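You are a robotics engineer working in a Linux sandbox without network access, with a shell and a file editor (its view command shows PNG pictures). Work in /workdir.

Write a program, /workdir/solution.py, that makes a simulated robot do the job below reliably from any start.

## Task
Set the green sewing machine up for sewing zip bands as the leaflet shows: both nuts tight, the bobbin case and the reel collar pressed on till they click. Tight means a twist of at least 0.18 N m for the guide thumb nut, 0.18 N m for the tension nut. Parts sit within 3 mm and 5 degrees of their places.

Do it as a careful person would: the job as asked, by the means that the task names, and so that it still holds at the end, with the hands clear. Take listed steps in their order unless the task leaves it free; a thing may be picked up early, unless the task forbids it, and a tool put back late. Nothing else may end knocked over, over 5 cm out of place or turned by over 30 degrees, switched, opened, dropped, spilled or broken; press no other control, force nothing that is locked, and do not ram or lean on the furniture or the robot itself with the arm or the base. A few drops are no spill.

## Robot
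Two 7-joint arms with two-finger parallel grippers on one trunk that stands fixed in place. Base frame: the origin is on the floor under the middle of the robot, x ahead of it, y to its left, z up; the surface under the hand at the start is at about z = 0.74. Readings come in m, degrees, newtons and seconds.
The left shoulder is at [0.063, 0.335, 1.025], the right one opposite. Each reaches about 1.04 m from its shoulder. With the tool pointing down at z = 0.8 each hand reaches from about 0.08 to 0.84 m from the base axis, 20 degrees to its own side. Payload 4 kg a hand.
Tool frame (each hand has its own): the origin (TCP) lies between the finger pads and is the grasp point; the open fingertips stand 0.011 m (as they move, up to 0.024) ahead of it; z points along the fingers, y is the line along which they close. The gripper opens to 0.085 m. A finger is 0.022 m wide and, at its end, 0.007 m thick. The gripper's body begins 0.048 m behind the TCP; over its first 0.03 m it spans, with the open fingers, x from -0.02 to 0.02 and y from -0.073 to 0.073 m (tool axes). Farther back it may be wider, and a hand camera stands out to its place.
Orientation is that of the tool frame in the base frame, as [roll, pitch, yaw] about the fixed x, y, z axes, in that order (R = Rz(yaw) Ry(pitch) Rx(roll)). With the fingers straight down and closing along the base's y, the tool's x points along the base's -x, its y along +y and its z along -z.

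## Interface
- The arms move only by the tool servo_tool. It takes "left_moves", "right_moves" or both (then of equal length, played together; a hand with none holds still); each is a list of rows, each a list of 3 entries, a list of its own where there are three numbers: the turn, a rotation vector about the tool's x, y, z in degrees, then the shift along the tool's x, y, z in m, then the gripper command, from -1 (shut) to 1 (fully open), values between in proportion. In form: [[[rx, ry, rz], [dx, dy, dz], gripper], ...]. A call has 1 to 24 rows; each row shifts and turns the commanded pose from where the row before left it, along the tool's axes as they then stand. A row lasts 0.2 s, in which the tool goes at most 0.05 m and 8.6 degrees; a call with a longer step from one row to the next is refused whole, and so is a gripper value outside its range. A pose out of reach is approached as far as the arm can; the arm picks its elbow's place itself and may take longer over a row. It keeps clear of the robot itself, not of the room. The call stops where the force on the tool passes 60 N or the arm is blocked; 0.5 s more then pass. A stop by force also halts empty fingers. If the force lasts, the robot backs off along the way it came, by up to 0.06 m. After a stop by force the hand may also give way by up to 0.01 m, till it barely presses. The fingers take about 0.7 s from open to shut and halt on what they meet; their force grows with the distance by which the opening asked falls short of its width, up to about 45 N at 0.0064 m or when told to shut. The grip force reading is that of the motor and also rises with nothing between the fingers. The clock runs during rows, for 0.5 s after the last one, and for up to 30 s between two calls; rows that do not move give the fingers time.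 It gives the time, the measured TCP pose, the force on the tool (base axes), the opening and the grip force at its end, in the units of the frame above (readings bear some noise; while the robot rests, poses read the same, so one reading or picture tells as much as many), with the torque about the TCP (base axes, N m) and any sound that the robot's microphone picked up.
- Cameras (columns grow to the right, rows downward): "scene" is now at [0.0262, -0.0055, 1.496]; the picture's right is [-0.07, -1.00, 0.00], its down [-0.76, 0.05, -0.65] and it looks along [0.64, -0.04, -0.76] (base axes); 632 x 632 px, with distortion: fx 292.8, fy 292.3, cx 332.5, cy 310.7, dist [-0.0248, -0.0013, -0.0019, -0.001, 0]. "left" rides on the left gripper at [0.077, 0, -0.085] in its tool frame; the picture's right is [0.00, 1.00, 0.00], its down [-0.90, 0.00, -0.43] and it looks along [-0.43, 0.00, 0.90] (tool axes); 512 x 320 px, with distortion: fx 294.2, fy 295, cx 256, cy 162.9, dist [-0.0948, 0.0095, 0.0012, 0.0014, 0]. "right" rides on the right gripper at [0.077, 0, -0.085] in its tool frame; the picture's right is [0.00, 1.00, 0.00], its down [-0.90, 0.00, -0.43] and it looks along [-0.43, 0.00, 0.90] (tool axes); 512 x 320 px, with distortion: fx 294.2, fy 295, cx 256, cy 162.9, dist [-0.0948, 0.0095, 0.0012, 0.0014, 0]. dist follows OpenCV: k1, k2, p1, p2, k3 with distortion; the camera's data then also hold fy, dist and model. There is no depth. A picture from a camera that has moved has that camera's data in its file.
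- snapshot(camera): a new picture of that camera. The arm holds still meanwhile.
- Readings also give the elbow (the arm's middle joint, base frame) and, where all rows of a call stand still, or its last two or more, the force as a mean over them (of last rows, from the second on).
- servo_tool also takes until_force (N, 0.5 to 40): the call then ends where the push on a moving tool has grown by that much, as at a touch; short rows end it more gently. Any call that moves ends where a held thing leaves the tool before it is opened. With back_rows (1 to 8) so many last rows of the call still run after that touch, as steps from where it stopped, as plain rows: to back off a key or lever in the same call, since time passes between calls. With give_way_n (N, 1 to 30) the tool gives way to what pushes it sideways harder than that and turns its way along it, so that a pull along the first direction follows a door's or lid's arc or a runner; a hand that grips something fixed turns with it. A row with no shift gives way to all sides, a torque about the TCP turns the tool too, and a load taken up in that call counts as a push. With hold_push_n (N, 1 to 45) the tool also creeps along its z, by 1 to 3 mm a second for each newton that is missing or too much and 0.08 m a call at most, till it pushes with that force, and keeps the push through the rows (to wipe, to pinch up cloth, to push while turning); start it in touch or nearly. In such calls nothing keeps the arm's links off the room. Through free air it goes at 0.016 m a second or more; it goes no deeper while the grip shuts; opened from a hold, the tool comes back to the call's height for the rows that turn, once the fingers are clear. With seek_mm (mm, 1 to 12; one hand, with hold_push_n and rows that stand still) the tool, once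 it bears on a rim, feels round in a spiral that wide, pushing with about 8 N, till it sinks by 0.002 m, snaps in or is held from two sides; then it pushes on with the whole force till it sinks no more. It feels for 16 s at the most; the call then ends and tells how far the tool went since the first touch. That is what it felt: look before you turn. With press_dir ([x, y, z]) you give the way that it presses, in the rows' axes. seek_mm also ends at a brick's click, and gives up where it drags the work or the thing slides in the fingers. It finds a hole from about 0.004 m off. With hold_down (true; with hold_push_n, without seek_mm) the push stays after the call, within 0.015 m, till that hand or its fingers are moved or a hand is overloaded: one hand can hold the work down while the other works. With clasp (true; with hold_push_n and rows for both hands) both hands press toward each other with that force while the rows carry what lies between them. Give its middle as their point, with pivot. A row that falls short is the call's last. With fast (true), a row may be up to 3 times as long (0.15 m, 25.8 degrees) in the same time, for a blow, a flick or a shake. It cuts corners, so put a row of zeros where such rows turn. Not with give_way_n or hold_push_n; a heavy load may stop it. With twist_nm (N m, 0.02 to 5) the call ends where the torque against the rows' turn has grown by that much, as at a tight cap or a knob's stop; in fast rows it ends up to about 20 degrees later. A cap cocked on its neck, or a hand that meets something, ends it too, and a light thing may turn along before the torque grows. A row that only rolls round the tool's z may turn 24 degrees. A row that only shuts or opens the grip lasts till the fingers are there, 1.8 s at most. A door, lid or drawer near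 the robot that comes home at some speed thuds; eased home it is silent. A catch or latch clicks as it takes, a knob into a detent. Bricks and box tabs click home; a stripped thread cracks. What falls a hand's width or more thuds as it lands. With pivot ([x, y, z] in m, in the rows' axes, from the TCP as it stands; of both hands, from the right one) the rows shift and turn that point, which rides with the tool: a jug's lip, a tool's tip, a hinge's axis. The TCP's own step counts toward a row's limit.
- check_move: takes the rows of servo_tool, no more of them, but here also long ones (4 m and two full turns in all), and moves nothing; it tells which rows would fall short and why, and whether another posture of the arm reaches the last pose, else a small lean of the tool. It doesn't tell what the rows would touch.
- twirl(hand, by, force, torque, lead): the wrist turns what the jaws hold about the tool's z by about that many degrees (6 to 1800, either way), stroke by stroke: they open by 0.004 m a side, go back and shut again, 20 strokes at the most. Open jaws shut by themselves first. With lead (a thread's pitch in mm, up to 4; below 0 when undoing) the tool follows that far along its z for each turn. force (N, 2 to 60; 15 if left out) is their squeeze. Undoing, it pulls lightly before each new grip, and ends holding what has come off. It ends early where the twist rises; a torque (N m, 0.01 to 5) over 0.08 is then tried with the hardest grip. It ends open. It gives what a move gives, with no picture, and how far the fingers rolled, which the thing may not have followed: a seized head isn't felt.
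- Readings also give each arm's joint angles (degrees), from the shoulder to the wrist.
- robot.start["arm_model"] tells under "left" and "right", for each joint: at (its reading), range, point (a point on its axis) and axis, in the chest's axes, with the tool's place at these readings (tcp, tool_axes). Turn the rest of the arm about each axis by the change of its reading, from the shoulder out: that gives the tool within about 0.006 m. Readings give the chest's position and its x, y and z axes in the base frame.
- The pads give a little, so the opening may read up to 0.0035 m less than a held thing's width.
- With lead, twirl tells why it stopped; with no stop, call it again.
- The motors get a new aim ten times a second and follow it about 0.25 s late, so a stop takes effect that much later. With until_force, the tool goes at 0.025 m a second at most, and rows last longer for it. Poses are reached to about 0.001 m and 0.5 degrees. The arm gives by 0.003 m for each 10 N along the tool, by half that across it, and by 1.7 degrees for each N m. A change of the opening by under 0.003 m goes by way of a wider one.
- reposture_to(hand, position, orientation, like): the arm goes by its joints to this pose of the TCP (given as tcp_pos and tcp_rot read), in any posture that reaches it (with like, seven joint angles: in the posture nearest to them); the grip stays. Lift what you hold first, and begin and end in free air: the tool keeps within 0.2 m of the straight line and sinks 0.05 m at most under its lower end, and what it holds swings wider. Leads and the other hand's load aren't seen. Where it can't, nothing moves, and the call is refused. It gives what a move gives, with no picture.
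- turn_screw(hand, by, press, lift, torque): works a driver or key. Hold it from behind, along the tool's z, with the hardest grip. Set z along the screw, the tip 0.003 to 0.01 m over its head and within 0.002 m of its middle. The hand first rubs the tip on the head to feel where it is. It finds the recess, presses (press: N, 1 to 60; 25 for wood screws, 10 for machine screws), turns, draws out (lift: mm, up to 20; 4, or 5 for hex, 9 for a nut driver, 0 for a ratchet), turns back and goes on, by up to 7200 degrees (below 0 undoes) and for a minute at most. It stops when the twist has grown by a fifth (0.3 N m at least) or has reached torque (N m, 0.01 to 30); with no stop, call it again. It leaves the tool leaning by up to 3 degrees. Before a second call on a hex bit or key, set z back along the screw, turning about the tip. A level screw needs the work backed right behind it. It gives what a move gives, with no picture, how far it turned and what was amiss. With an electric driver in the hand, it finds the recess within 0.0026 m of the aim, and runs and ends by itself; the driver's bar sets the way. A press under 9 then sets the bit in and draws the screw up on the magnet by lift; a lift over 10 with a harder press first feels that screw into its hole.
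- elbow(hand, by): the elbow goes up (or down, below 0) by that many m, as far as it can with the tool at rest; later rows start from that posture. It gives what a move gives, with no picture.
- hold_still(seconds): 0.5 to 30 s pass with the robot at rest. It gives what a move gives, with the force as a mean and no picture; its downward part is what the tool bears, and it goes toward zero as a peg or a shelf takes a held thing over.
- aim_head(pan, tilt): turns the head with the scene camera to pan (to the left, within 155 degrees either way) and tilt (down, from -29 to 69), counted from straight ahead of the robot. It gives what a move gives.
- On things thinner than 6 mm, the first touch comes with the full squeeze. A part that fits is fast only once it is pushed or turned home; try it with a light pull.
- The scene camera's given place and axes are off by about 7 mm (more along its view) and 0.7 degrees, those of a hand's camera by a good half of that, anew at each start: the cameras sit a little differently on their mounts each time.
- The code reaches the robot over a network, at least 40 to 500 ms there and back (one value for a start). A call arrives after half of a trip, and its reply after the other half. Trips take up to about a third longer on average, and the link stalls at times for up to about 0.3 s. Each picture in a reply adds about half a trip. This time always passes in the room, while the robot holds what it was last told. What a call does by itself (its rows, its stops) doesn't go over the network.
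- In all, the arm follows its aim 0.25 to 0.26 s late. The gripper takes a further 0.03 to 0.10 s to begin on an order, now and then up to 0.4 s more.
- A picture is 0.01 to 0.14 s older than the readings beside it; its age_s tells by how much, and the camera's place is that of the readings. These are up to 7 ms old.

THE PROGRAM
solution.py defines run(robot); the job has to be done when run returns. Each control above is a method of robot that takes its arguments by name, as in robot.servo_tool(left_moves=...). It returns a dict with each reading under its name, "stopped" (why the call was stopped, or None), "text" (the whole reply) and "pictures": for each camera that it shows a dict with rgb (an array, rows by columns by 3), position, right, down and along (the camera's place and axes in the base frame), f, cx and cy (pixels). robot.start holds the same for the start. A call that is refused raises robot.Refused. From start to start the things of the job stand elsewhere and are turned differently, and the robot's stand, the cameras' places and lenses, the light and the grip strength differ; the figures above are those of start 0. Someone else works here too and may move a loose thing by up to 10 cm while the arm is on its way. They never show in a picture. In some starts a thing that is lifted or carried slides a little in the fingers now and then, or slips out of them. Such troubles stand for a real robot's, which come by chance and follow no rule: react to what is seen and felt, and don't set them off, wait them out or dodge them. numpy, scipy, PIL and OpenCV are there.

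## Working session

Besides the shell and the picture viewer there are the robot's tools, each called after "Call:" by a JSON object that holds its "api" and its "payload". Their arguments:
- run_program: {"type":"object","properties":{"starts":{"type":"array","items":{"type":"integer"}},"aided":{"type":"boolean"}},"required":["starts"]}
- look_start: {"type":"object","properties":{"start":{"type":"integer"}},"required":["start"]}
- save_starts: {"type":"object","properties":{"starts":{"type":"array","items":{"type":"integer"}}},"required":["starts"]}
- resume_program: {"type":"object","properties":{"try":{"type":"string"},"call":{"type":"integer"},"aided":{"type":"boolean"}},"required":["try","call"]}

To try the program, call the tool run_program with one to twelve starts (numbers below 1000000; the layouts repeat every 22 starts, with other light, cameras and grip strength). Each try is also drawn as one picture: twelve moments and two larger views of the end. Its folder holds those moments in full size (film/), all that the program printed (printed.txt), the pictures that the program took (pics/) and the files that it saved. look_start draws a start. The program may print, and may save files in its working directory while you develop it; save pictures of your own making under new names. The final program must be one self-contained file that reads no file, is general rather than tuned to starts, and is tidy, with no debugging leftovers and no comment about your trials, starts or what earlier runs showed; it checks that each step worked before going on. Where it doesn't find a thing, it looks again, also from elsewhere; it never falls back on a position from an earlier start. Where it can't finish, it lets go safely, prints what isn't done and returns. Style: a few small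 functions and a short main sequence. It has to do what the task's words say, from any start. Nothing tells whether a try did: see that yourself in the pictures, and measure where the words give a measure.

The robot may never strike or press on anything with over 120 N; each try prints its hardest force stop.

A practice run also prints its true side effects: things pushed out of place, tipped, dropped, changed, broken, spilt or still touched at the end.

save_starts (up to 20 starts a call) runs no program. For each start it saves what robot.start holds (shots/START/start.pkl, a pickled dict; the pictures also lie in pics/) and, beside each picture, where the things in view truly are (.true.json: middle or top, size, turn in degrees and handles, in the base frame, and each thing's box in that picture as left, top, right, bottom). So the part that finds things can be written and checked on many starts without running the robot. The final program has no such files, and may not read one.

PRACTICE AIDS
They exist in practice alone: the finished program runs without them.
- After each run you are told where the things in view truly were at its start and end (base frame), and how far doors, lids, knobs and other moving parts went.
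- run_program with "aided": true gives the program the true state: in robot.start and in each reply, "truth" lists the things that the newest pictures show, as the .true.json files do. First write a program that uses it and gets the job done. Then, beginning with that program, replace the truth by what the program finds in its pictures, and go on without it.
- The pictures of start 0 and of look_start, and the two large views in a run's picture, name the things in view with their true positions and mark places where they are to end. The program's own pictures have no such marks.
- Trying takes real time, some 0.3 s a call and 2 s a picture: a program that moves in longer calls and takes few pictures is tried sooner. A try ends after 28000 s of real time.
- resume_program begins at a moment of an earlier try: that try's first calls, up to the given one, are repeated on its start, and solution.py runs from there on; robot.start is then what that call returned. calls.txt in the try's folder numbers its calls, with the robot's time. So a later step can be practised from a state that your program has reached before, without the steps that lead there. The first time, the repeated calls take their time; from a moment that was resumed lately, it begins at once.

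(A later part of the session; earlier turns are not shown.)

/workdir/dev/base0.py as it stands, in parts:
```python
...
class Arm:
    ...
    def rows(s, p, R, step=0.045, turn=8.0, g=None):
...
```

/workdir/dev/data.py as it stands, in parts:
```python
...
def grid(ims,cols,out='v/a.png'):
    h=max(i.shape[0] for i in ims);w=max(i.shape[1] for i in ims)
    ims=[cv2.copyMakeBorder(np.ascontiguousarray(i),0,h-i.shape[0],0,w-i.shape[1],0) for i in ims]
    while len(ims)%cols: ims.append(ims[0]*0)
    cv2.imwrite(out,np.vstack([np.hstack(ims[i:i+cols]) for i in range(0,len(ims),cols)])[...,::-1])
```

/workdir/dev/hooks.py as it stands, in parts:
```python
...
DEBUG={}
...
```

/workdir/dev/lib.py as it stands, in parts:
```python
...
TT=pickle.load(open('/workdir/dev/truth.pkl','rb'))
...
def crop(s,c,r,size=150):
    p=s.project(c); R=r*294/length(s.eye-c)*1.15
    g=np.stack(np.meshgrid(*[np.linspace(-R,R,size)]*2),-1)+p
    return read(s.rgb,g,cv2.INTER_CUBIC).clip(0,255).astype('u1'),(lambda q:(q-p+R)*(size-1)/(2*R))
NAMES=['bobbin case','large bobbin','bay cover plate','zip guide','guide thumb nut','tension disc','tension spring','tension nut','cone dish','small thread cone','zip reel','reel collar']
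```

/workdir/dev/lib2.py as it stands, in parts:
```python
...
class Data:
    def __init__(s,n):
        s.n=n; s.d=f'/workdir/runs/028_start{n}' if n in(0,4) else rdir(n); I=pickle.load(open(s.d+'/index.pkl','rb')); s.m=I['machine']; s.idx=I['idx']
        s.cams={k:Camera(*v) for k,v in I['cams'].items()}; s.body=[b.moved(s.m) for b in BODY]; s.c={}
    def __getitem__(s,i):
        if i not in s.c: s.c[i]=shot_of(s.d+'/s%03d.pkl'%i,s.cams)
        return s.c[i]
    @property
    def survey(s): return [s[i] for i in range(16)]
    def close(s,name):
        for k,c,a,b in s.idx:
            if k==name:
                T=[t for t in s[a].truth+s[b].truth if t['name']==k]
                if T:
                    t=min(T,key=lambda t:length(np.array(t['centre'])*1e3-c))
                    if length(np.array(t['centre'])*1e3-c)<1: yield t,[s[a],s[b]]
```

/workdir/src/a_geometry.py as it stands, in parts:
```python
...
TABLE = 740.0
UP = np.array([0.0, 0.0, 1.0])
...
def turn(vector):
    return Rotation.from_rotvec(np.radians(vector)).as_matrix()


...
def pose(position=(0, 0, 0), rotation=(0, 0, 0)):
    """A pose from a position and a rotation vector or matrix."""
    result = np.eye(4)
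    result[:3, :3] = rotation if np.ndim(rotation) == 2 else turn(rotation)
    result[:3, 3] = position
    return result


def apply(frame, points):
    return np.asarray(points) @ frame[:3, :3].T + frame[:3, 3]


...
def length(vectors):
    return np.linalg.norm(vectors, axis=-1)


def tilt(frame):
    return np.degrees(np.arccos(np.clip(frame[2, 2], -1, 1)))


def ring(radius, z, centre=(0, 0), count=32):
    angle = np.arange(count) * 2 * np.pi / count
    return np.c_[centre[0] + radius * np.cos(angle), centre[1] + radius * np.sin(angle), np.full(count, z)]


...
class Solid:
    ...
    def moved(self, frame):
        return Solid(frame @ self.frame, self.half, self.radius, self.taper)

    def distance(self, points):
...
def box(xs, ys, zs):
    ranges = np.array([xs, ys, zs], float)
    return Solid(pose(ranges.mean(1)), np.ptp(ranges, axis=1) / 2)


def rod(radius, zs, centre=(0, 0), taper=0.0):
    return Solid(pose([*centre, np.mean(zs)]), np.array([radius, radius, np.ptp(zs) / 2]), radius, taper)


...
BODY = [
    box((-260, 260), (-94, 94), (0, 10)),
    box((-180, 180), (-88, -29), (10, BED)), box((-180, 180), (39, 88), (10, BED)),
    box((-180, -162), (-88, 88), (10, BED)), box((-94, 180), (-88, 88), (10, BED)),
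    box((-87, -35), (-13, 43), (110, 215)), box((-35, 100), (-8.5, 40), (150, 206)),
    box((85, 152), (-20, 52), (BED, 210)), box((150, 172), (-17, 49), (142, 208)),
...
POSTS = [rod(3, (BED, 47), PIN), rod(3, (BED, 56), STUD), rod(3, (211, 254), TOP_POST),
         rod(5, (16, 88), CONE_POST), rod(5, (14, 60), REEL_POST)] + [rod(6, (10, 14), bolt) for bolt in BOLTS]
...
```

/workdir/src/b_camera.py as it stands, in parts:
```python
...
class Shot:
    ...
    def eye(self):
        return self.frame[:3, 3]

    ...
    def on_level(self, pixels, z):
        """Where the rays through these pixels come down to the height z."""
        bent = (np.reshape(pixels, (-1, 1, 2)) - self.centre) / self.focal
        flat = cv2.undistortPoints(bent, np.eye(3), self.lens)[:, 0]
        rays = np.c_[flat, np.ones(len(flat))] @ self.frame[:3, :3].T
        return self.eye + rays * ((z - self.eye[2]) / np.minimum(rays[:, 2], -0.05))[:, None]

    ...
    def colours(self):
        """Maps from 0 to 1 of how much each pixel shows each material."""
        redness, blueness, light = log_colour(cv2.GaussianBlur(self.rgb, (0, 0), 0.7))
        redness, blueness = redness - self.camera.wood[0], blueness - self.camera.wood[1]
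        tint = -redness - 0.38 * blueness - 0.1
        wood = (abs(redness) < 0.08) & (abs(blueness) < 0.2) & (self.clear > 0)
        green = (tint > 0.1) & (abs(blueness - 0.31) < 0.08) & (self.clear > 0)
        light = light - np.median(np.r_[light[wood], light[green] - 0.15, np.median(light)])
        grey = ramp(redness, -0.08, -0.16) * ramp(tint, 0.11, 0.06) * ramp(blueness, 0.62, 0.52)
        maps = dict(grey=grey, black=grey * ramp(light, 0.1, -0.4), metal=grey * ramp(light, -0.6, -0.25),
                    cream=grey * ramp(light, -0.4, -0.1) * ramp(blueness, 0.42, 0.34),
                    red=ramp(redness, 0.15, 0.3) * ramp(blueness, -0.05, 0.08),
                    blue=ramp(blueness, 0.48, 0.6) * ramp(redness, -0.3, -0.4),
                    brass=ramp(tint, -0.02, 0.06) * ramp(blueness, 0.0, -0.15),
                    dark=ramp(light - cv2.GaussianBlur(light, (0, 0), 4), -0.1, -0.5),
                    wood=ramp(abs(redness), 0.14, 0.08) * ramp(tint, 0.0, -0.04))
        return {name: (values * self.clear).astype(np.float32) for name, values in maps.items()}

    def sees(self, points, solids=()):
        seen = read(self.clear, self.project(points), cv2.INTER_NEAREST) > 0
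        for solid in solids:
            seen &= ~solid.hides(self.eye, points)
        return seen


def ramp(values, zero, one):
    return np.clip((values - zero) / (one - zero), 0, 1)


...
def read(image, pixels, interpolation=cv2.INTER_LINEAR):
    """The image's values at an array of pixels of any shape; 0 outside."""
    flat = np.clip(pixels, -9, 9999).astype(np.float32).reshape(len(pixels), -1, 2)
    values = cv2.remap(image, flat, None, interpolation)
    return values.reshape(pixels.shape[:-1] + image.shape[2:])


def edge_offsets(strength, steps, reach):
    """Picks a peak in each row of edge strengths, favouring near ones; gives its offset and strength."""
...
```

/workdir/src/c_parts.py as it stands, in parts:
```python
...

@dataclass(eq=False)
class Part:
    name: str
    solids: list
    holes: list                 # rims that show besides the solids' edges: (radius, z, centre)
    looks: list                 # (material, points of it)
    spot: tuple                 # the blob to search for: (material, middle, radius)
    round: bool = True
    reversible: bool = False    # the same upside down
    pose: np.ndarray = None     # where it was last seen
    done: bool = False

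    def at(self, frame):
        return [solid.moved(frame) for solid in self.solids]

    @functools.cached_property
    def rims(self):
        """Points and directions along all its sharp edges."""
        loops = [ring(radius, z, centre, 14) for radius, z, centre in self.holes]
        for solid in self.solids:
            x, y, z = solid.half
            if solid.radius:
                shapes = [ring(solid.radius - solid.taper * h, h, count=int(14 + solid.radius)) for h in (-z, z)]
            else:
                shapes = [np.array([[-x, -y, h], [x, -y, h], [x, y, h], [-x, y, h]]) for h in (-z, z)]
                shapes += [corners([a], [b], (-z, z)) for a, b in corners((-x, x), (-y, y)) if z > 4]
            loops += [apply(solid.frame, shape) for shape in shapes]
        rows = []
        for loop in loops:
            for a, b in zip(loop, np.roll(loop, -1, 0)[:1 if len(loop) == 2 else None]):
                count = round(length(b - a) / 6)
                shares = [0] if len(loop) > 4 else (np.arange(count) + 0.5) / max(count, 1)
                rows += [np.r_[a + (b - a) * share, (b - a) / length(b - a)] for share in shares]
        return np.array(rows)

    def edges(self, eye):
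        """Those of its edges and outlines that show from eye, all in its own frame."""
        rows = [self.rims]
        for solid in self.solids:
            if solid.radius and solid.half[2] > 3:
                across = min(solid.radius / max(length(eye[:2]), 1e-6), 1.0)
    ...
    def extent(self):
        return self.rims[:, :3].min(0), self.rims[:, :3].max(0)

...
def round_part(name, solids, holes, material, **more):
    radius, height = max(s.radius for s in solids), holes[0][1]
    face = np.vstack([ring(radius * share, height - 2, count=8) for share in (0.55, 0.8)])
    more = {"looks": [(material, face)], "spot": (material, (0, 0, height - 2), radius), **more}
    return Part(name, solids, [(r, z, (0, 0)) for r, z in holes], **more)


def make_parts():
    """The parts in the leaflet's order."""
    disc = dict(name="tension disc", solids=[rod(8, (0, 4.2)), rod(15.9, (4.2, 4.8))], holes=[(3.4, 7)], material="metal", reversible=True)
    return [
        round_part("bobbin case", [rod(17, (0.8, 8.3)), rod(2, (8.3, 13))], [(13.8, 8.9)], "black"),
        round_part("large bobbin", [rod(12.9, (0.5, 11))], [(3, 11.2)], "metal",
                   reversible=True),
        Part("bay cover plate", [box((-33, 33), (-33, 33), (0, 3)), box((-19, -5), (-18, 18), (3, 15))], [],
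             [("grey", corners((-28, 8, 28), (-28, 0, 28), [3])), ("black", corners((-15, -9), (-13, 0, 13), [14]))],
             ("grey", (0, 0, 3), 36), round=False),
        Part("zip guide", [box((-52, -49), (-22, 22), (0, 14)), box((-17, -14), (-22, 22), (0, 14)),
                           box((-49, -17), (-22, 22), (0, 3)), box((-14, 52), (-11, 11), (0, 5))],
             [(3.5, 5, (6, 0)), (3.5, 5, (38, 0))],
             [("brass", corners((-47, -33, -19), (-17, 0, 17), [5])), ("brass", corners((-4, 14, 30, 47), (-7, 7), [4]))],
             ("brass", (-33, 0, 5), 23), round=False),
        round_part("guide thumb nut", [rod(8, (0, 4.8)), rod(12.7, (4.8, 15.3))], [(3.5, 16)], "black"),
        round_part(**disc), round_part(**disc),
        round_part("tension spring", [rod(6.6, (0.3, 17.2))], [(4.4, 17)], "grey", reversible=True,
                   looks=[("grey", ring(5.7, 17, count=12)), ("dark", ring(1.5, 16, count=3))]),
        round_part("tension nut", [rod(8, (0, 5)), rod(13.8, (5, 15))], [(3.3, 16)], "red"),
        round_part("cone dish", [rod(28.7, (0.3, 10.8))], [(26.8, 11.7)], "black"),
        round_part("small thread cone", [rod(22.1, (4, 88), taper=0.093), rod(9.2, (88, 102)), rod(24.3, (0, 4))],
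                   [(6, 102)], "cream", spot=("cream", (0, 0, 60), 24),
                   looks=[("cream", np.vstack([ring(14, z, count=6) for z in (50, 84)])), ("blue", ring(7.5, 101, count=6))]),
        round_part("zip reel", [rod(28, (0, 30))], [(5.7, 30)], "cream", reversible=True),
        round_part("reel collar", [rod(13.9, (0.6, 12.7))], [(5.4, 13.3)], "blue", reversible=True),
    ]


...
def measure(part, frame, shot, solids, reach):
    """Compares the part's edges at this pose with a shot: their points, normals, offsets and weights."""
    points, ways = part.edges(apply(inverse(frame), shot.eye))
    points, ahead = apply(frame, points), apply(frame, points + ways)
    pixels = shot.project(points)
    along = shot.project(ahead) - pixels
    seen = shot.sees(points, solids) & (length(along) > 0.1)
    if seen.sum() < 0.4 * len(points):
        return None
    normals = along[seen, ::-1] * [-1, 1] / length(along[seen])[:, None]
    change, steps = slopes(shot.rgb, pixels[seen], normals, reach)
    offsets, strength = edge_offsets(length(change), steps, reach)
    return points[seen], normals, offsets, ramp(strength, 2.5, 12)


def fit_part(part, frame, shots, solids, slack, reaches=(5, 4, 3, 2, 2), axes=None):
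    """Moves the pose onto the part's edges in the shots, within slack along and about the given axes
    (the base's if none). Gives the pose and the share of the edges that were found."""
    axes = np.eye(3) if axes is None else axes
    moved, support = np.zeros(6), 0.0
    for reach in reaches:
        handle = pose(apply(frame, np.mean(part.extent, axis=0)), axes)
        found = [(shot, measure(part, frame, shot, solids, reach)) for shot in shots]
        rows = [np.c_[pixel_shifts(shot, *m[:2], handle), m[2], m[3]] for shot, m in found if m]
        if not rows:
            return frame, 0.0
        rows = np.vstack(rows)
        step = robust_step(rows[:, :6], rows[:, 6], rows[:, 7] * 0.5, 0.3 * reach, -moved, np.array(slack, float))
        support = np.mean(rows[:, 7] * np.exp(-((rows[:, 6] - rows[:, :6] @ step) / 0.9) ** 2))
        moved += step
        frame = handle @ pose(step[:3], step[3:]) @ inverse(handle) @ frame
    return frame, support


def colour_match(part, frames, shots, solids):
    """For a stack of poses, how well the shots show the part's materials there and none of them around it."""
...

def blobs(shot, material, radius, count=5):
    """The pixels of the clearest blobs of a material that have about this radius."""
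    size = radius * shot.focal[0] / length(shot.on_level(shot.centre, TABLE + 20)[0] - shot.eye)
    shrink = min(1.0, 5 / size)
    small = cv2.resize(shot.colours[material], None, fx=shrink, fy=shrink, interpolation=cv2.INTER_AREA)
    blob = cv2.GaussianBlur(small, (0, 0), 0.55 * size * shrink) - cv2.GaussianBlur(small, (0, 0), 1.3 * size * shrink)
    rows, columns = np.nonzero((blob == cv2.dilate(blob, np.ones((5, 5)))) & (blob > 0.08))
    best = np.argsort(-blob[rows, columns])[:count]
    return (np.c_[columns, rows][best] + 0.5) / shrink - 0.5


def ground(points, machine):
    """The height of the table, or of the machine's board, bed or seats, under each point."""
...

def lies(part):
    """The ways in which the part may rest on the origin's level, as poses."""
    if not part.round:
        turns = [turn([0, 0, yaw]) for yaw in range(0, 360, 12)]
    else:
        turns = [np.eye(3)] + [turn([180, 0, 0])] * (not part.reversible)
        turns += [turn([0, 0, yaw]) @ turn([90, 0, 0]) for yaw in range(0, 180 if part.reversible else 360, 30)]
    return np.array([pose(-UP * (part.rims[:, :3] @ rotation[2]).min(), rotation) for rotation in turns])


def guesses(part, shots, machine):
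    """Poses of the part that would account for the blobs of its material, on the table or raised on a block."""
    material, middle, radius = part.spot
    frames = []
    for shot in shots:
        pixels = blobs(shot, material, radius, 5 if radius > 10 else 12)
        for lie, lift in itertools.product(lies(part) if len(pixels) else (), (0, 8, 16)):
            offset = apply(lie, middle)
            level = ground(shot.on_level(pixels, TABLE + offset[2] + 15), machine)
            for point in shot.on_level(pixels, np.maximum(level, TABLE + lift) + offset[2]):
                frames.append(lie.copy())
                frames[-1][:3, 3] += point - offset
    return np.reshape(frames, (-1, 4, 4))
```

View /workdir/v/a.png

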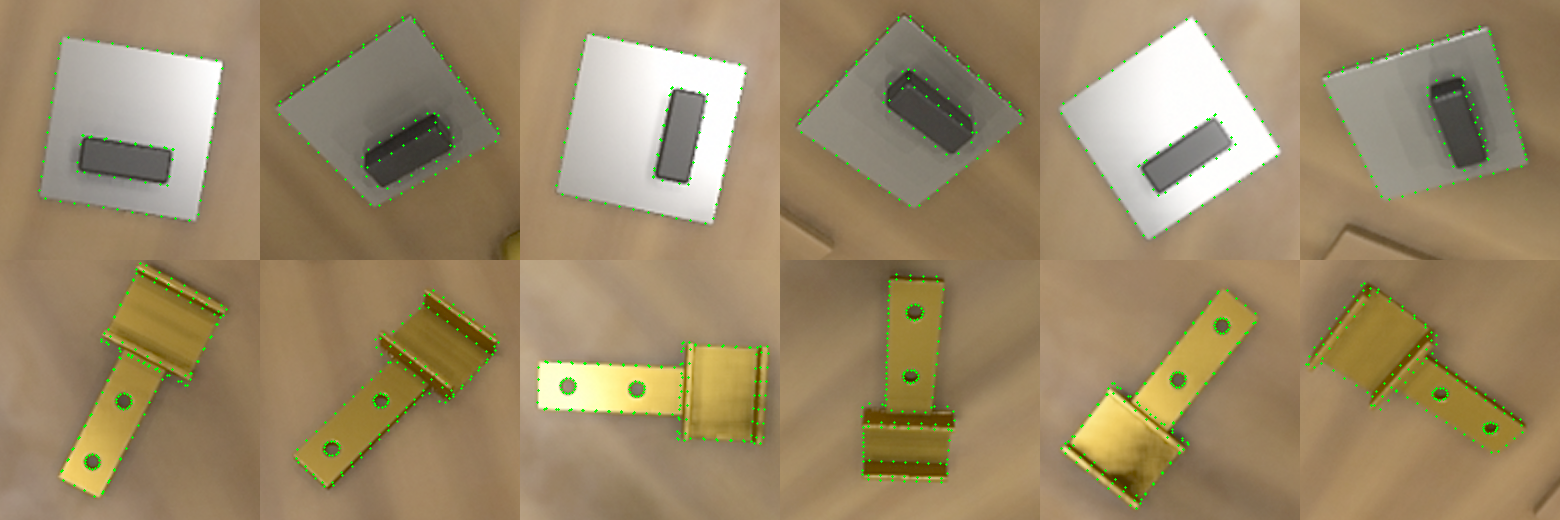

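```bash
cd /workdir && python - <<'E'
s=open('src/c_parts.py').read()
s=s.replace('''box((-19, -5), (-18, 18), (3, 15))''','''box((-18.7, -5.3), (-17.8, 17.8), (3, 14.7))''')
s=s.replace('''[(r, z, (0, 0)) for r, z in holes], **more)''','''[(r, z, (0, 0)) for r, z in holes], **more)''')
s=s.replace('[(3.5, 16)]','[(3.5, 16), (3.5, 0)]').replace('[(3.3, 16)]','[(3.3, 16), (3.3, 0)]')
s=s[:s.index('def lies(part)')]+'''def lies(part):
    """The ways in which the part may rest on the origin's level, as poses; the upright ones come first."""
    if not part.round:
        turns = [turn([0, 0, yaw]) for yaw in range(0, 360, 12)]
    else:
        turns = [np.eye(3)] + [turn([180, 0, 0])] * (not part.reversible)
        if part.extent[1][2] > 0.8 * part.extent[1][0]:
            turns += [turn([0, 0, yaw]) @ turn([90, 0, 0]) for yaw in range(0, 180 if part.reversible else 360, 30)]
    return np.array([pose(-UP * (part.rims[:, :3] @ rotation[2]).min(), rotation) for rotation in turns])


def guesses(part, shots, machine):
    """Poses of the part that would account for the blobs of its material, on the table or raised on a block."""
    material, middle, radius = part.spot
    frames = []
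    for shot in shots:
        pixels = blobs(shot, material, radius, 5 if radius > 10 else 12)
        for lie, lift in itertools.product(lies(part) if len(pixels) else (), (0, 8, 16)):
            offset = apply(lie, middle)
            level = ground(shot.on_level(pixels, TABLE + offset[2] + 15), machine)
            for point in shot.on_level(pixels, np.maximum(level, TABLE + lift) + offset[2]):
                frames.append(lie.copy())
                frames[-1][:3, 3] += point - offset
    return np.reshape(frames, (-1, 4, 4))


def rate(part, frame, shots, solids):
    """Fits a guessed pose; gives how sure the sighting is, from 0 to about 1, and the pose."""
    middle = part.middle(frame)
    views = sorted((shot for shot in shots if shot.sees(middle[None], solids)[0]), key=lambda s: length(s.eye - middle))[:5]
    if not views:
        return 0.0, frame
    near = length(views[0].eye - middle) < 300
    frame, support = fit_part(part, frame, views, solids, [10, 10, 6, 12, 12, 15], (8, 6, 4, 3, 2, 2) if near else (4, 3, 2, 2))
    colour = colour_match(part, frame[None], views, solids)[0]
    sunk = TABLE - apply(frame, part.rims[:, :3])[:, 2].min()
    DEBUG["r"] = (support, colour)
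    return support * ramp(colour, 0, 0.35) * ramp(sunk, 8, 2) * (1 if tilt(frame) < 45 else 0.93), frame


def sightings(part, shots, machine, solids, places, tries):
    """The likeliest places of a part that are clear of the solids, as (sureness, pose), the best first.
    At each, so many ways of lying are tried."""
    frames = guesses(part, shots, machine)
    middles = part.middle(frames)
    left = (abs(middles[:, 0] - 610) < 370) & (abs(middles[:, 1]) < 700)
    for solid in solids:
        left &= solid.distance(middles) > 2
    blinds = [solid.moved(machine) for solid in BODY]
    match, found = colour_match(part, frames, shots, blinds) if len(frames) else [], []
    while len(found) < places and left.any():
        here = left & (length(middles - middles[np.argmax(np.where(left, match, -9))]) < part.spot[2] + 8)
        left &= ~here
        rated = []
        while len(rated) < tries and here.any():
            best = frames[np.argmax(np.where(here, match + (frames[:, 2, 2] if len(rated) < 2 else 0), -9))]
            here &= length(frames[:, :3, 2 * part.round] - best[:3, 2 * part.round]) > 0.3
            rated.append(rate(part, best, shots, blinds) + (DEBUG.get("r"),))
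        found.append(max(rated, key=lambda sighting: sighting[0]))
    return sorted(found, key=lambda sighting: -sighting[0])
'''
s=s.replace('''    @functools.cached_property
    def rims(self):''','''    def middle(self, frames):
        return frames[..., :3, :3] @ np.mean(self.extent, axis=0) + frames[..., :3, 3]

    @functools.cached_property
    def rims(self):''')
s=s.replace('handle = pose(apply(frame, np.mean(part.extent, axis=0)), axes)','handle = pose(part.middle(frame), axes)')
s=s.replace('''(frames[:, 2, 2] if len(rated) < 2 else 0)''','''(abs(frames[:, 2, 2]) if len(rated) < 2 else 0)''')
open('src/c_parts.py','w').write(s)
E
cat > dev/t_close.py <<'E'
from lib2 import *
from multiprocessing import Pool
cv2.setNumThreads(1)
def job(n):
    D=Data(n); P={p.name:p for p in make_parts()}; sol=[s.moved(D.m) for s in BODY+POSTS]; R=[]
    for k in KS:
        for t,V in D.close(k):
            c=np.array(t['centre'])*1e3; t0=time.time(); part=P[k]
            C=np.array([u['centre'] for s in V for u in s.truth if u['name']==k])*1e3
            for sc,f,r in sightings(part,V,D.m,sol,3,8):
                e=part.middle(f)-C[length(C-part.middle(f)).argmin()]
                if length(e)<12 and length(part.middle(f)-c)>15: continue
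                R.append((k,n,length(e)<12,sc,r,e,tilt(f),t['tilt'],time.time()-t0,part.middle(f)))
    return R
KS=[NAMES[int(a)] for a in sys.argv[1:]] or NAMES
R=sum(Pool(2).map(job,range(22)),[]); f2=lambda a:np.round(a,2).tolist()
for k in KS:
    T=[r for r in R if r[0]==k and r[2]]; F=[r for r in R if r[0]==k and not r[2]]; E=np.array([r[5] for r in T])
    print(k,'missing',sorted(set(range(22))-{r[1] for r in T}),'err mean',E.mean(0),'sd',E.std(0),'max',abs(E).max(0),'t %.1f'%np.mean([r[8] for r in T]),'tilt sd %.1f'%np.median([abs(r[6]-r[7]) for r in T]))
    print('   true ',[(r[1],f2(r[3]),f2(r[4])) for r in sorted(T,key=lambda r:r[3])[:3]],'false',[(r[1],f2(r[3]),r[9].round().tolist()) for r in sorted(F,key=lambda r:-r[3])[:2]])
    w=[(r[1],round(r[6]),r[7]) for r in T if abs(r[6]-r[7])>4]
    if w: print('   tilt',w)
E
OMP_NUM_THREADS=1 python dev/t_close.py
```

```text
bobbin case missing [] err mean [-0.1  0.2 -0.6] sd [0.7 0.5 2.2] max [2.7 1.2 4.8] t 0.4 tilt sd 2.4
   true  [(7, 0.54, [0.87, 0.86]), (9, 0.58, [0.67, 0.85]), (16, 0.58, [0.63, 0.78])] false [(16, 0.53, [676.0, 376.0, 755.0]), (12, 0.51, [708.0, 425.0, 763.0])]
   tilt [(1, 10, 18), (6, 179, 0), (7, 177, 0), (9, 179, 0), (10, 178, 0), (12, 172, 0), (14, 179, 0), (16, 164, 15), (17, 179, 0), (21, 164, 27)]
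large bobbin missing [] err mean [-0.3  0.2  1.1] sd [0.5 0.4 0.7] max [1.3 0.8 3.3] t 1.2 tilt sd 1.7
   true  [(16, 0.66, [0.66, 0.87]), (12, 0.69, [0.69, 0.87]), (11, 0.73, [0.73, 0.87])] false [(18, 0.78, [394.0, 250.0, 769.0]), (10, 0.67, [695.0, 251.0, 768.0])]
bay cover plate missing [] err mean [-0.3  0.2  0.2] sd [0.4 0.3 0.4] max [1.  0.9 1.5] t 1.9 tilt sd 0.4
   true  [(0, 0.68, [0.68, 0.81]), (3, 0.7, [0.7, 0.8]), (18, 0.7, [0.7, 0.8])] false [(11, 0.24, [604.0, 243.0, 756.0]), (21, 0.21, [550.0, 242.0, 764.0])]
zip guide missing [] err mean [ 0.1 -0.5 -0.5] sd [0.6 1.4 0.7] max [2.2 6.8 1.5] t 2.0 tilt sd 0.8
   true  [(11, 0.39, [0.68, 0.83]), (14, 0.44, [0.5, 0.81]), (6, 0.46, [0.65, 0.83])] false [(9, 0.46, [699.0, -28.0, 749.0]), (7, 0.45, [516.0, -381.0, 755.0])]
   tilt [(14, 6, 0)]
guide thumb nut missing [] err mean [ 0.4 -0.5  0.2] sd [2.  1.1 1.1] max [9.3 4.7 2.8] t 1.8 tilt sd 4.7
   true  [(14, 0.41, [0.41, 0.74]), (10, 0.57, [0.75, 0.8]), (3, 0.62, [0.62, 0.87])] false [(12, 0.49, [727.0, -85.0, 775.0]), (5, 0.48, [646.0, -330.0, 768.0])]
   tilt [(0, 5, 0), (1, 5, 0), (4, 4, 0), (5, 5, 0), (7, 5, 0), (8, 5, 0), (9, 5, 0), (10, 5, 180), (11, 4, 0), (12, 5, 0), (13, 4, 0), (14, 8, 0), (15, 4, 0), (16, 5, 0), (17, 5, 0), (18, 4, 0), (19, 5, 0), (20, 5, 0), (21, 5, 0)]
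tension disc missing [] err mean [ 0.2 -0.5  1.1] sd [0.7 1.6 0.5] max [ 3.9 10.3  1.7] t 0.3 tilt sd 1.1
   true  [(14, 0.33, [0.33, 0.6]), (1, 0.45, [0.45, 0.87]), (1, 0.46, [0.46, 0.87])] false [(4, 0.37, [577.0, -445.0, 744.0]), (16, 0.36, [513.0, -439.0, 743.0])]
   tilt [(14, 10, 0)]
tension spring missing [3, 8, 18] err mean [-0.5  1.   0.6] sd [1.1 1.3 2.5] max [4.5 4.5 6.9] t 1.4 tilt sd 1.8
   true  [(9, 0.31, [0.33, 0.45]), (5, 0.32, [0.34, 0.56]), (14, 0.33, [0.39, 0.32])] false [(8, 0.59, [689.0, 305.0, 755.0]), (19, 0.57, [529.0, 6.0, 782.0])]
   tilt [(1, 20, 0), (2, 11, 0), (4, 5, 0), (5, 89, 0), (9, 89, 0), (10, 14, 0), (14, 88, 0)]
tension nut missing [] err mean [-0.6  0.3  0.6] sd [1.5 0.5 2.1] max [5.9 1.8 7.7] t 1.6 tilt sd 0.6
   true  [(19, 0.32, [0.34, 0.43]), (19, 0.39, [0.42, 0.67]), (1, 0.44, [0.45, 0.86])] false [(1, 0.33, [742.0, 188.0, 765.0]), (11, 0.32, [734.0, 285.0, 768.0])]
   tilt [(1, 7, 33), (11, 7, 25)]
cone dish missing [] err mean [ 0.1 -0.4  0.5] sd [1.  1.1 0.8] max [4.6 5.  2.1] t 0.3 tilt sd 1.3
   true  [(9, 0.63, [0.63, 0.86]), (14, 0.63, [0.63, 0.87]), (1, 0.67, [0.72, 0.87])] false [(14, 0.1, [602.0, -652.0, 747.0]), (11, 0.04, [840.0, -254.0, 748.0])]
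   tilt [(1, 178, 0), (11, 178, 0), (14, 4, 0), (16, 178, 0), (20, 178, 0)]
small thread cone missing [10] err mean [-0.  -0.4  0.9] sd [1.6 2.1 3. ] max [4.1 6.9 9.3] t 1.9 tilt sd 1.4
   true  [(15, 0.24, [0.48, 0.61]), (16, 0.26, [0.28, 0.35]), (4, 0.27, [0.27, 0.38])] false [(10, 0.31, [417.0, -359.0, 805.0]), (5, 0.27, [823.0, -1.0, 798.0])]
   tilt [(4, 7, 0), (8, 4, 0), (13, 6, 0), (16, 6, 0), (21, 5, 0)]
zip reel missing [] err mean [-0.2 -0.  -0.1] sd [0.4 0.5 0.6] max [0.9 1.  1.4] t 1.4 tilt sd 0.4
   true  [(3, 0.68, [0.68, 0.84]), (21, 0.83, [0.83, 0.87]), (2, 0.84, [0.84, 0.87])] false [(1, 0.64, [588.0, 176.0, 768.0]), (13, 0.48, [533.0, 134.0, 784.0])]
   tilt [(3, 4, 0)]
reel collar missing [19] err mean [-0.1  0.   1. ] sd [0.7 0.6 1.4] max [1.9 2.1 4.4] t 1.0 tilt sd 1.1
   true  [(20, 0.4, [0.4, 0.87]), (16, 0.71, [0.71, 0.87]), (13, 0.72, [0.72, 0.87])] false [(21, 0.32, [689.0, 225.0, 764.0]), (20, 0.28, [689.0, 58.0, 769.0])]
   tilt [(20, 6, 25)]
```

```bash
cd /workdir && cat > dev/t0.py <<'E'
from lib2 import *
ims=[]
for n in range(22):
    D=Data(n); k='tension spring'; c,a,b=[x[1:] for x in D.idx if x[0]==k][0]
    V=sorted([s for s in D.survey if s.sees(c[None],D.body)[0]],key=lambda s:length(s.eye-c))[:3]
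    for s in V+[D[a],D[b]]:
        if n==18 and s not in V: c=np.array([608,112,757.])
        im,_=crop(s,c,20,84); im=(255*(im/255)**.7).astype('u1'); cv2.putText(im,'%d'%n,(2,12),0,.4,(255,255,0)); ims.append(im)
grid(ims,15)
E
python dev/t0.py
```

```text
(no output)
```

View /workdir/v/a.png

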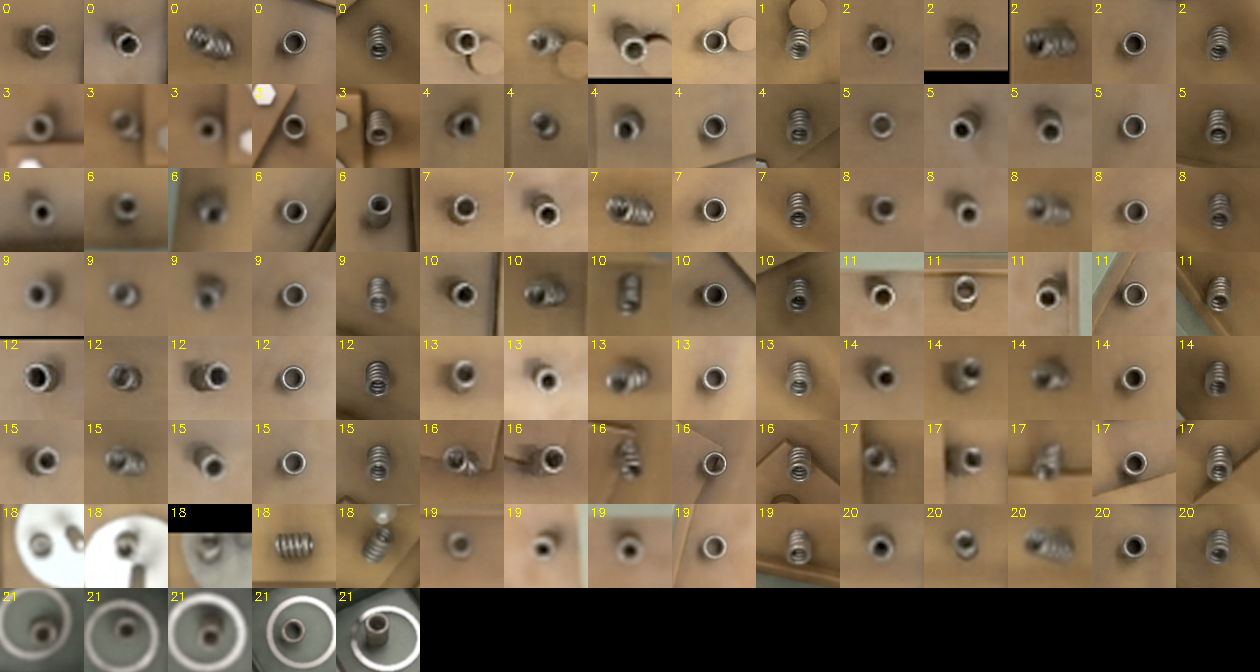

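```bash
cd /workdir && python - <<'E'
s=open('src/b_camera.py').read()
s=s.replace('''                    dark=ramp(light - cv2.GaussianBlur(light, (0, 0), 4), -0.1, -0.5),
''','''                    wire=0.6 * ramp(redness, 0.05, -0.2) + 0.8 * ramp(ripple, 0, 0.25),
''').replace('''        maps = dict(grey''','''        ripple = cv2.GaussianBlur(np.maximum(cv2.GaussianBlur(light, (0, 0), 3) - light, 0), (0, 0), 1.5)
        maps = dict(grey''')
open('src/b_camera.py','w').write(s)
s=open('src/c_parts.py').read()
s=s.replace('''[(4.4, 17)], "grey", reversible=True,
                   looks=[("grey", ring(5.7, 17, count=12)), ("dark", ring(1.5, 16, count=3))]),''','''[(4.4, 17)], "wire", reversible=True,
                   spot=("wire", (0, 0, 11), 7), looks=[("wire", np.vstack([ring(3, z, count=5) for z in (8, 15)]))]),''')
s=s.replace('rod(12.7, (4.8, 15.3))], [(3.5, 16), (3.5, 0)]','rod(12.8, (4.8, 14.6))], [(3.5, 16), (11.7, 16), (3.5, 0)]')
s=s.replace('rod(13.8, (5, 15))], [(3.3, 16), (3.3, 0)]','rod(13.8, (5, 14.6))], [(3.3, 16), (12.7, 16), (3.3, 0)]')
s=s.replace('spot=("cream", (0, 0, 60), 24)','spot=("blue", (0, 0, 98), 10)')
s=s.replace('''    offsets, strength = edge_offsets(length(change), steps, reach)
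    return points[seen], normals, offsets, ramp(strength, 2.5, 12)''','''    offsets, strength = edge_offsets(length(change), steps, reach)
    ends = (pixels[seen] + normals * offsets[:, None])[:, None] + normals[:, None, ::-1] * [[1, -1], [-1, 1]]
    askew = length(np.diff(read(shot.rgb, ends), axis=1)[:, 0])
    return points[seen], normals, offsets, ramp(strength - 1.3 * askew, 1, 8)''')
s=s.replace('''Gives the pose and the share of the edges that were found."""''','''Gives the pose and, for each point of the edges, how well it was found."""''')
s=s.replace("moved, support = np.zeros(6), 0.0","moved = np.zeros(6)").replace("return frame, 0.0\n        rows = np.vstack","return frame, np.zeros(1)\n        rows = np.vstack")
s=s.replace("support = np.mean(rows[:, 7] * np.exp(-((rows[:, 6] - rows[:, :6] @ step) / 0.9) ** 2))","support = rows[:, 7] * np.exp(-((rows[:, 6] - rows[:, :6] @ step) / 0.9) ** 2)")
s=s.replace('''        if part.extent[1][2] > 0.8''','''        turns += [turn(22 * axis) for axis in ring(1, 0, count=6)]
        if part.extent[1][2] > 0.8''')
s=s.replace('''def blobs(shot, material, radius, count=5):
    """The pixels of the clearest blobs of a material that have about this radius."""
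    size = radius * shot.focal[0] / length(shot.on_level(shot.centre, TABLE + 20)[0] - shot.eye)''','''def blobs(shot, material, radius, height):
    """The pixels of the clearest blobs of a material that have about this radius at this height."""
    size = radius * shot.focal[0] / max(length(shot.on_level(shot.centre, TABLE + 8 + height)[0] - shot.eye), 80)''')
s=s.replace("[:count]\n    return (np.c_[columns","[:5 if radius > 10 else 14]\n    return (np.c_[columns").replace("blobs(shot, material, radius, 5 if radius > 10 else 12)","blobs(shot, material, radius, middle[2])")
s=s[:s.index('def rate(')]+'''@dataclass
class Sighting:
    pose: np.ndarray
    sure: float         # from 0 to about 0.9
    evidence: float     # tells apart the ways in which a part may lie at one place


def rate(part, frame, shots, solids):
    """Fits a guessed pose to the nearest shots that show the place, and judges the fit."""
    middle = part.middle(frame)
    views = sorted((shot for shot in shots if shot.sees(middle[None], solids)[0]), key=lambda s: length(s.eye - middle))[:5]
    if not views:
        return Sighting(frame, 0, -99)
    reaches = (8, 6, 4, 3, 2, 2) if length(views[0].eye - middle) < 300 else (4, 3, 2, 2)
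    level = part.round and abs(frame[2, 2]) > 0.999
    frame, support = fit_part(part, frame, views, solids, [10, 10, 6, *[1e-3 if level else 12] * 2, 15], reaches)
    colour = ramp(colour_match(part, frame[None], views, solids)[0], -0.2, 0.35)
    sunk = TABLE - apply(frame, part.rims[:, :3])[:, 2].min()
    support = support * colour * ramp(sunk, 7, 1.5) * (1 if level else 0.93) * min(len(views) / 2, 1)
    return Sighting(frame, support.mean(), np.sum(support - 0.2) / len(views))


def sightings(part, shots, machine, solids, places, tries):
    """The part's likeliest places that are clear of the solids, the best first.
    At each, so many ways of lying are tried."""
    frames = guesses(part, shots, machine)
    middles, ways = part.middle(frames), frames[:, :3, 2 if part.round else 0]
    left = (abs(middles[:, 0] - 610) < 370) & (abs(middles[:, 1]) < 700)
    for solid in solids:
        left &= solid.distance(middles) > 2
    blinds, found = [solid.moved(machine) for solid in BODY], []
    match = colour_match(part, frames, shots, blinds) + 0.1 * (abs(frames[:, 2, 2]) > 0.999)
    while len(found) < places and left.any():
        here = left & (length(middles - middles[np.argmax(np.where(left, match, -9))]) < part.size / 2 + 6)
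        left &= ~here
        rated = []
        while len(rated) < tries and here.any():
            best = np.argmax(np.where(here, match, -9))
            here &= length(ways - ways[best]) > 0.3
            rated.append(rate(part, frames[best], shots, blinds))
        best = max(rated, key=lambda sighting: sighting.evidence)
        if all(solid.distance(part.middle(best.pose)) > 0 for solid in solids):
            found.append(best)
    return sorted(found, key=lambda sighting: -sighting.sure)
'''
s=s.replace('''    @functools.cached_property
    def spheres''','''    @property
    def size(self):
        return np.ptp(self.extent, axis=0).max()

    @functools.cached_property
    def spheres''')
open('src/c_parts.py','w').write(s)
s=open('dev/t_close.py').read()
s=s.replace("for sc,f,r in sightings(part,V,D.m,sol,3,8):","for g in sightings(part,V,D.m,sol+[s for p in B.parts if p.name!=k for s in p.at(p.pose)],3,20 if part.round else 8):\n                sc,f,r=g.sure,g.pose,g.evidence").replace("R=[]","R=[]; B=true_parts(n)")
open('dev/t_close.py','w').write(s)
open('dev/lib2.py','a').write('''
class true_parts:
    def __init__(s,n):
        s.parts=make_parts(); T=list(TT[n])
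        for p in s.parts:
            t=next((t for t in T if t['name']==p.name),None); T.remove(t); p.t=t
            p.c=np.multiply(t['centre'],1e3); p.pose=pose(p.c,turn([0,0,t['yaw']])@turn([t['tilt'],0,0]))@pose(-np.mean(p.extent,0))
''')
E
OMP_NUM_THREADS=1 python dev/t_close.py
```

```text
bobbin case missing [] err mean [-0.2  0.2  1.4] sd [0.5 0.5 0.7] max [1.5 1.  3.2] t 1.6 tilt sd 0.0
   true  [(21, 0.38, 15.53), (9, 0.43, 20.19), (16, 0.43, 20.62)] false [(18, 0.2, [534.0, 102.0, 768.0]), (12, 0.2, [710.0, 427.0, 763.0])]
   tilt [(0, 5, 0), (1, 11, 18), (3, 6, 0), (9, 7, 0), (21, 16, 27)]
large bobbin missing [] err mean [-0.1  0.5  0.7] sd [0.9 1.4 2. ] max [3.2 6.6 8.2] t 1.9 tilt sd 2.5
   true  [(15, 0.35, 7.41), (16, 0.61, 21.51), (12, 0.61, 21.52)] false [(13, 0.58, [636.0, 271.0, 768.0]), (9, 0.42, [763.0, 427.0, 764.0])]
   tilt [(1, 4, 0), (5, 4, 0), (9, 4, 0), (19, 4, 0)]
bay cover plate missing [] err mean [-0.3  0.2  0.2] sd [0.4 0.3 0.4] max [1.  0.8 1.6] t 1.7 tilt sd 0.4
   true  [(0, 0.62, 35.26), (3, 0.64, 36.53), (1, 0.64, 36.76)] false [(10, 0.17, [821.0, 398.0, 759.0]), (6, 0.16, [564.0, 388.0, 751.0])]
zip guide missing [2] err mean [-0.  -0.4 -0.6] sd [0.4 1.  0.7] max [1.1 4.4 1.4] t 1.9 tilt sd 0.8
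   true  [(11, 0.25, 6.77), (6, 0.29, 12.26), (14, 0.35, 19.85)] false [(5, 0.34, [756.0, -409.0, 760.0]), (18, 0.3, [520.0, -544.0, 760.0])]
   tilt [(14, 4, 0)]
guide thumb nut missing [] err mean [ 0.3 -0.5  1.7] sd [2.2 2.6 3.4] max [ 7.8  9.  10.9] t 3.9 tilt sd 3.3
   true  [(7, 0.03, -14.52), (9, 0.16, -2.23), (21, 0.2, 0.29)] false [(14, 0.36, [382.0, -247.0, 759.0]), (2, 0.29, [792.0, -0.0, 767.0])]
   tilt [(1, 6, 0), (3, 6, 0), (5, 4, 0), (6, 24, 0), (7, 180, 0), (9, 5, 0), (10, 5, 180), (14, 6, 0), (16, 5, 0), (16, 85, 0), (18, 4, 0)]
tension disc missing [14] err mean [ 0.1 -0.2  1.1] sd [0.3 0.4 0.4] max [0.7 1.1 1.7] t 1.4 tilt sd 0.0
   true  [(1, 0.39, 20.32), (1, 0.39, 20.96), (10, 0.41, 22.9)] false [(14, 0.37, [602.0, -259.0, 771.0]), (14, 0.3, [579.0, -321.0, 776.0])]
tension spring missing [18, 21] err mean [-0.4  0.3  0.6] sd [0.5 0.6 0.9] max [1.5 2.3 2.2] t 2.1 tilt sd 1.4
   true  [(11, 0.37, 7.63), (8, 0.38, 9.33), (2, 0.4, 10.63)] false [(6, 0.42, [696.0, 93.0, 765.0]), (3, 0.35, [671.0, 267.0, 756.0])]
   tilt [(10, 25, 0), (16, 6, 0)]
tension nut missing [] err mean [-0.6 -0.   1.7] sd [1.4 1.9 2.3] max [ 5.7  7.9 10.1] t 2.9 tilt sd 0.0
   true  [(13, 0.11, -7.51), (11, 0.17, -2.21), (19, 0.28, 8.97)] false [(19, 0.27, [473.0, 220.0, 769.0]), (2, 0.19, [491.0, 323.0, 759.0])]
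   tilt [(11, 0, 25), (13, 79, 0), (21, 5, 0)]
cone dish missing [] err mean [ 0.1 -0.4  0.7] sd [1.  1.  0.8] max [4.6 5.  2.6] t 0.9 tilt sd 0.0
   true  [(9, 0.55, 24.34), (1, 0.58, 26.64), (14, 0.59, 29.25)] false [(10, 0.1, [614.0, -374.0, 763.0]), (20, 0.06, [749.0, -184.0, 765.0])]
   tilt [(14, 7, 0)]
small thread cone missing [] err mean [-0.1 -0.4  0.2] sd [0.4 0.3 0.4] max [0.9 1.  0.8] t 2.9 tilt sd 0.0
   true  [(1, 0.57, 46.1), (10, 0.62, 52.61), (7, 0.63, 53.66)] false [(6, 0.24, [740.0, -599.0, 795.0]), (21, 0.13, [717.0, -5.0, 768.0])]
zip reel missing [] err mean [-0.2 -0.1 -0.1] sd [0.3 0.4 0.5] max [0.9 1.1 1.3] t 2.2 tilt sd 0.0
   true  [(2, 0.8, 42.32), (3, 0.8, 42.23), (13, 0.81, 43.38)] false [(8, 0.43, [967.0, -178.0, 780.0]), (9, 0.37, [796.0, 174.0, 775.0])]
reel collar missing [19] err mean [-0.2  0.3  2.5] sd [0.6 0.8 3.2] max [ 1.3  2.5 11. ] t 1.8 tilt sd 0.0
   true  [(18, 0.2, 0.27), (4, 0.24, 2.17), (21, 0.25, 2.89)] false [(17, 0.2, [616.0, 354.0, 771.0]), (0, 0.16, [535.0, 219.0, 771.0])]
   tilt [(2, 26, 0), (4, 8, 0), (13, 25, 0), (15, 4, 0), (18, 30, 0), (21, 5, 0)]
```

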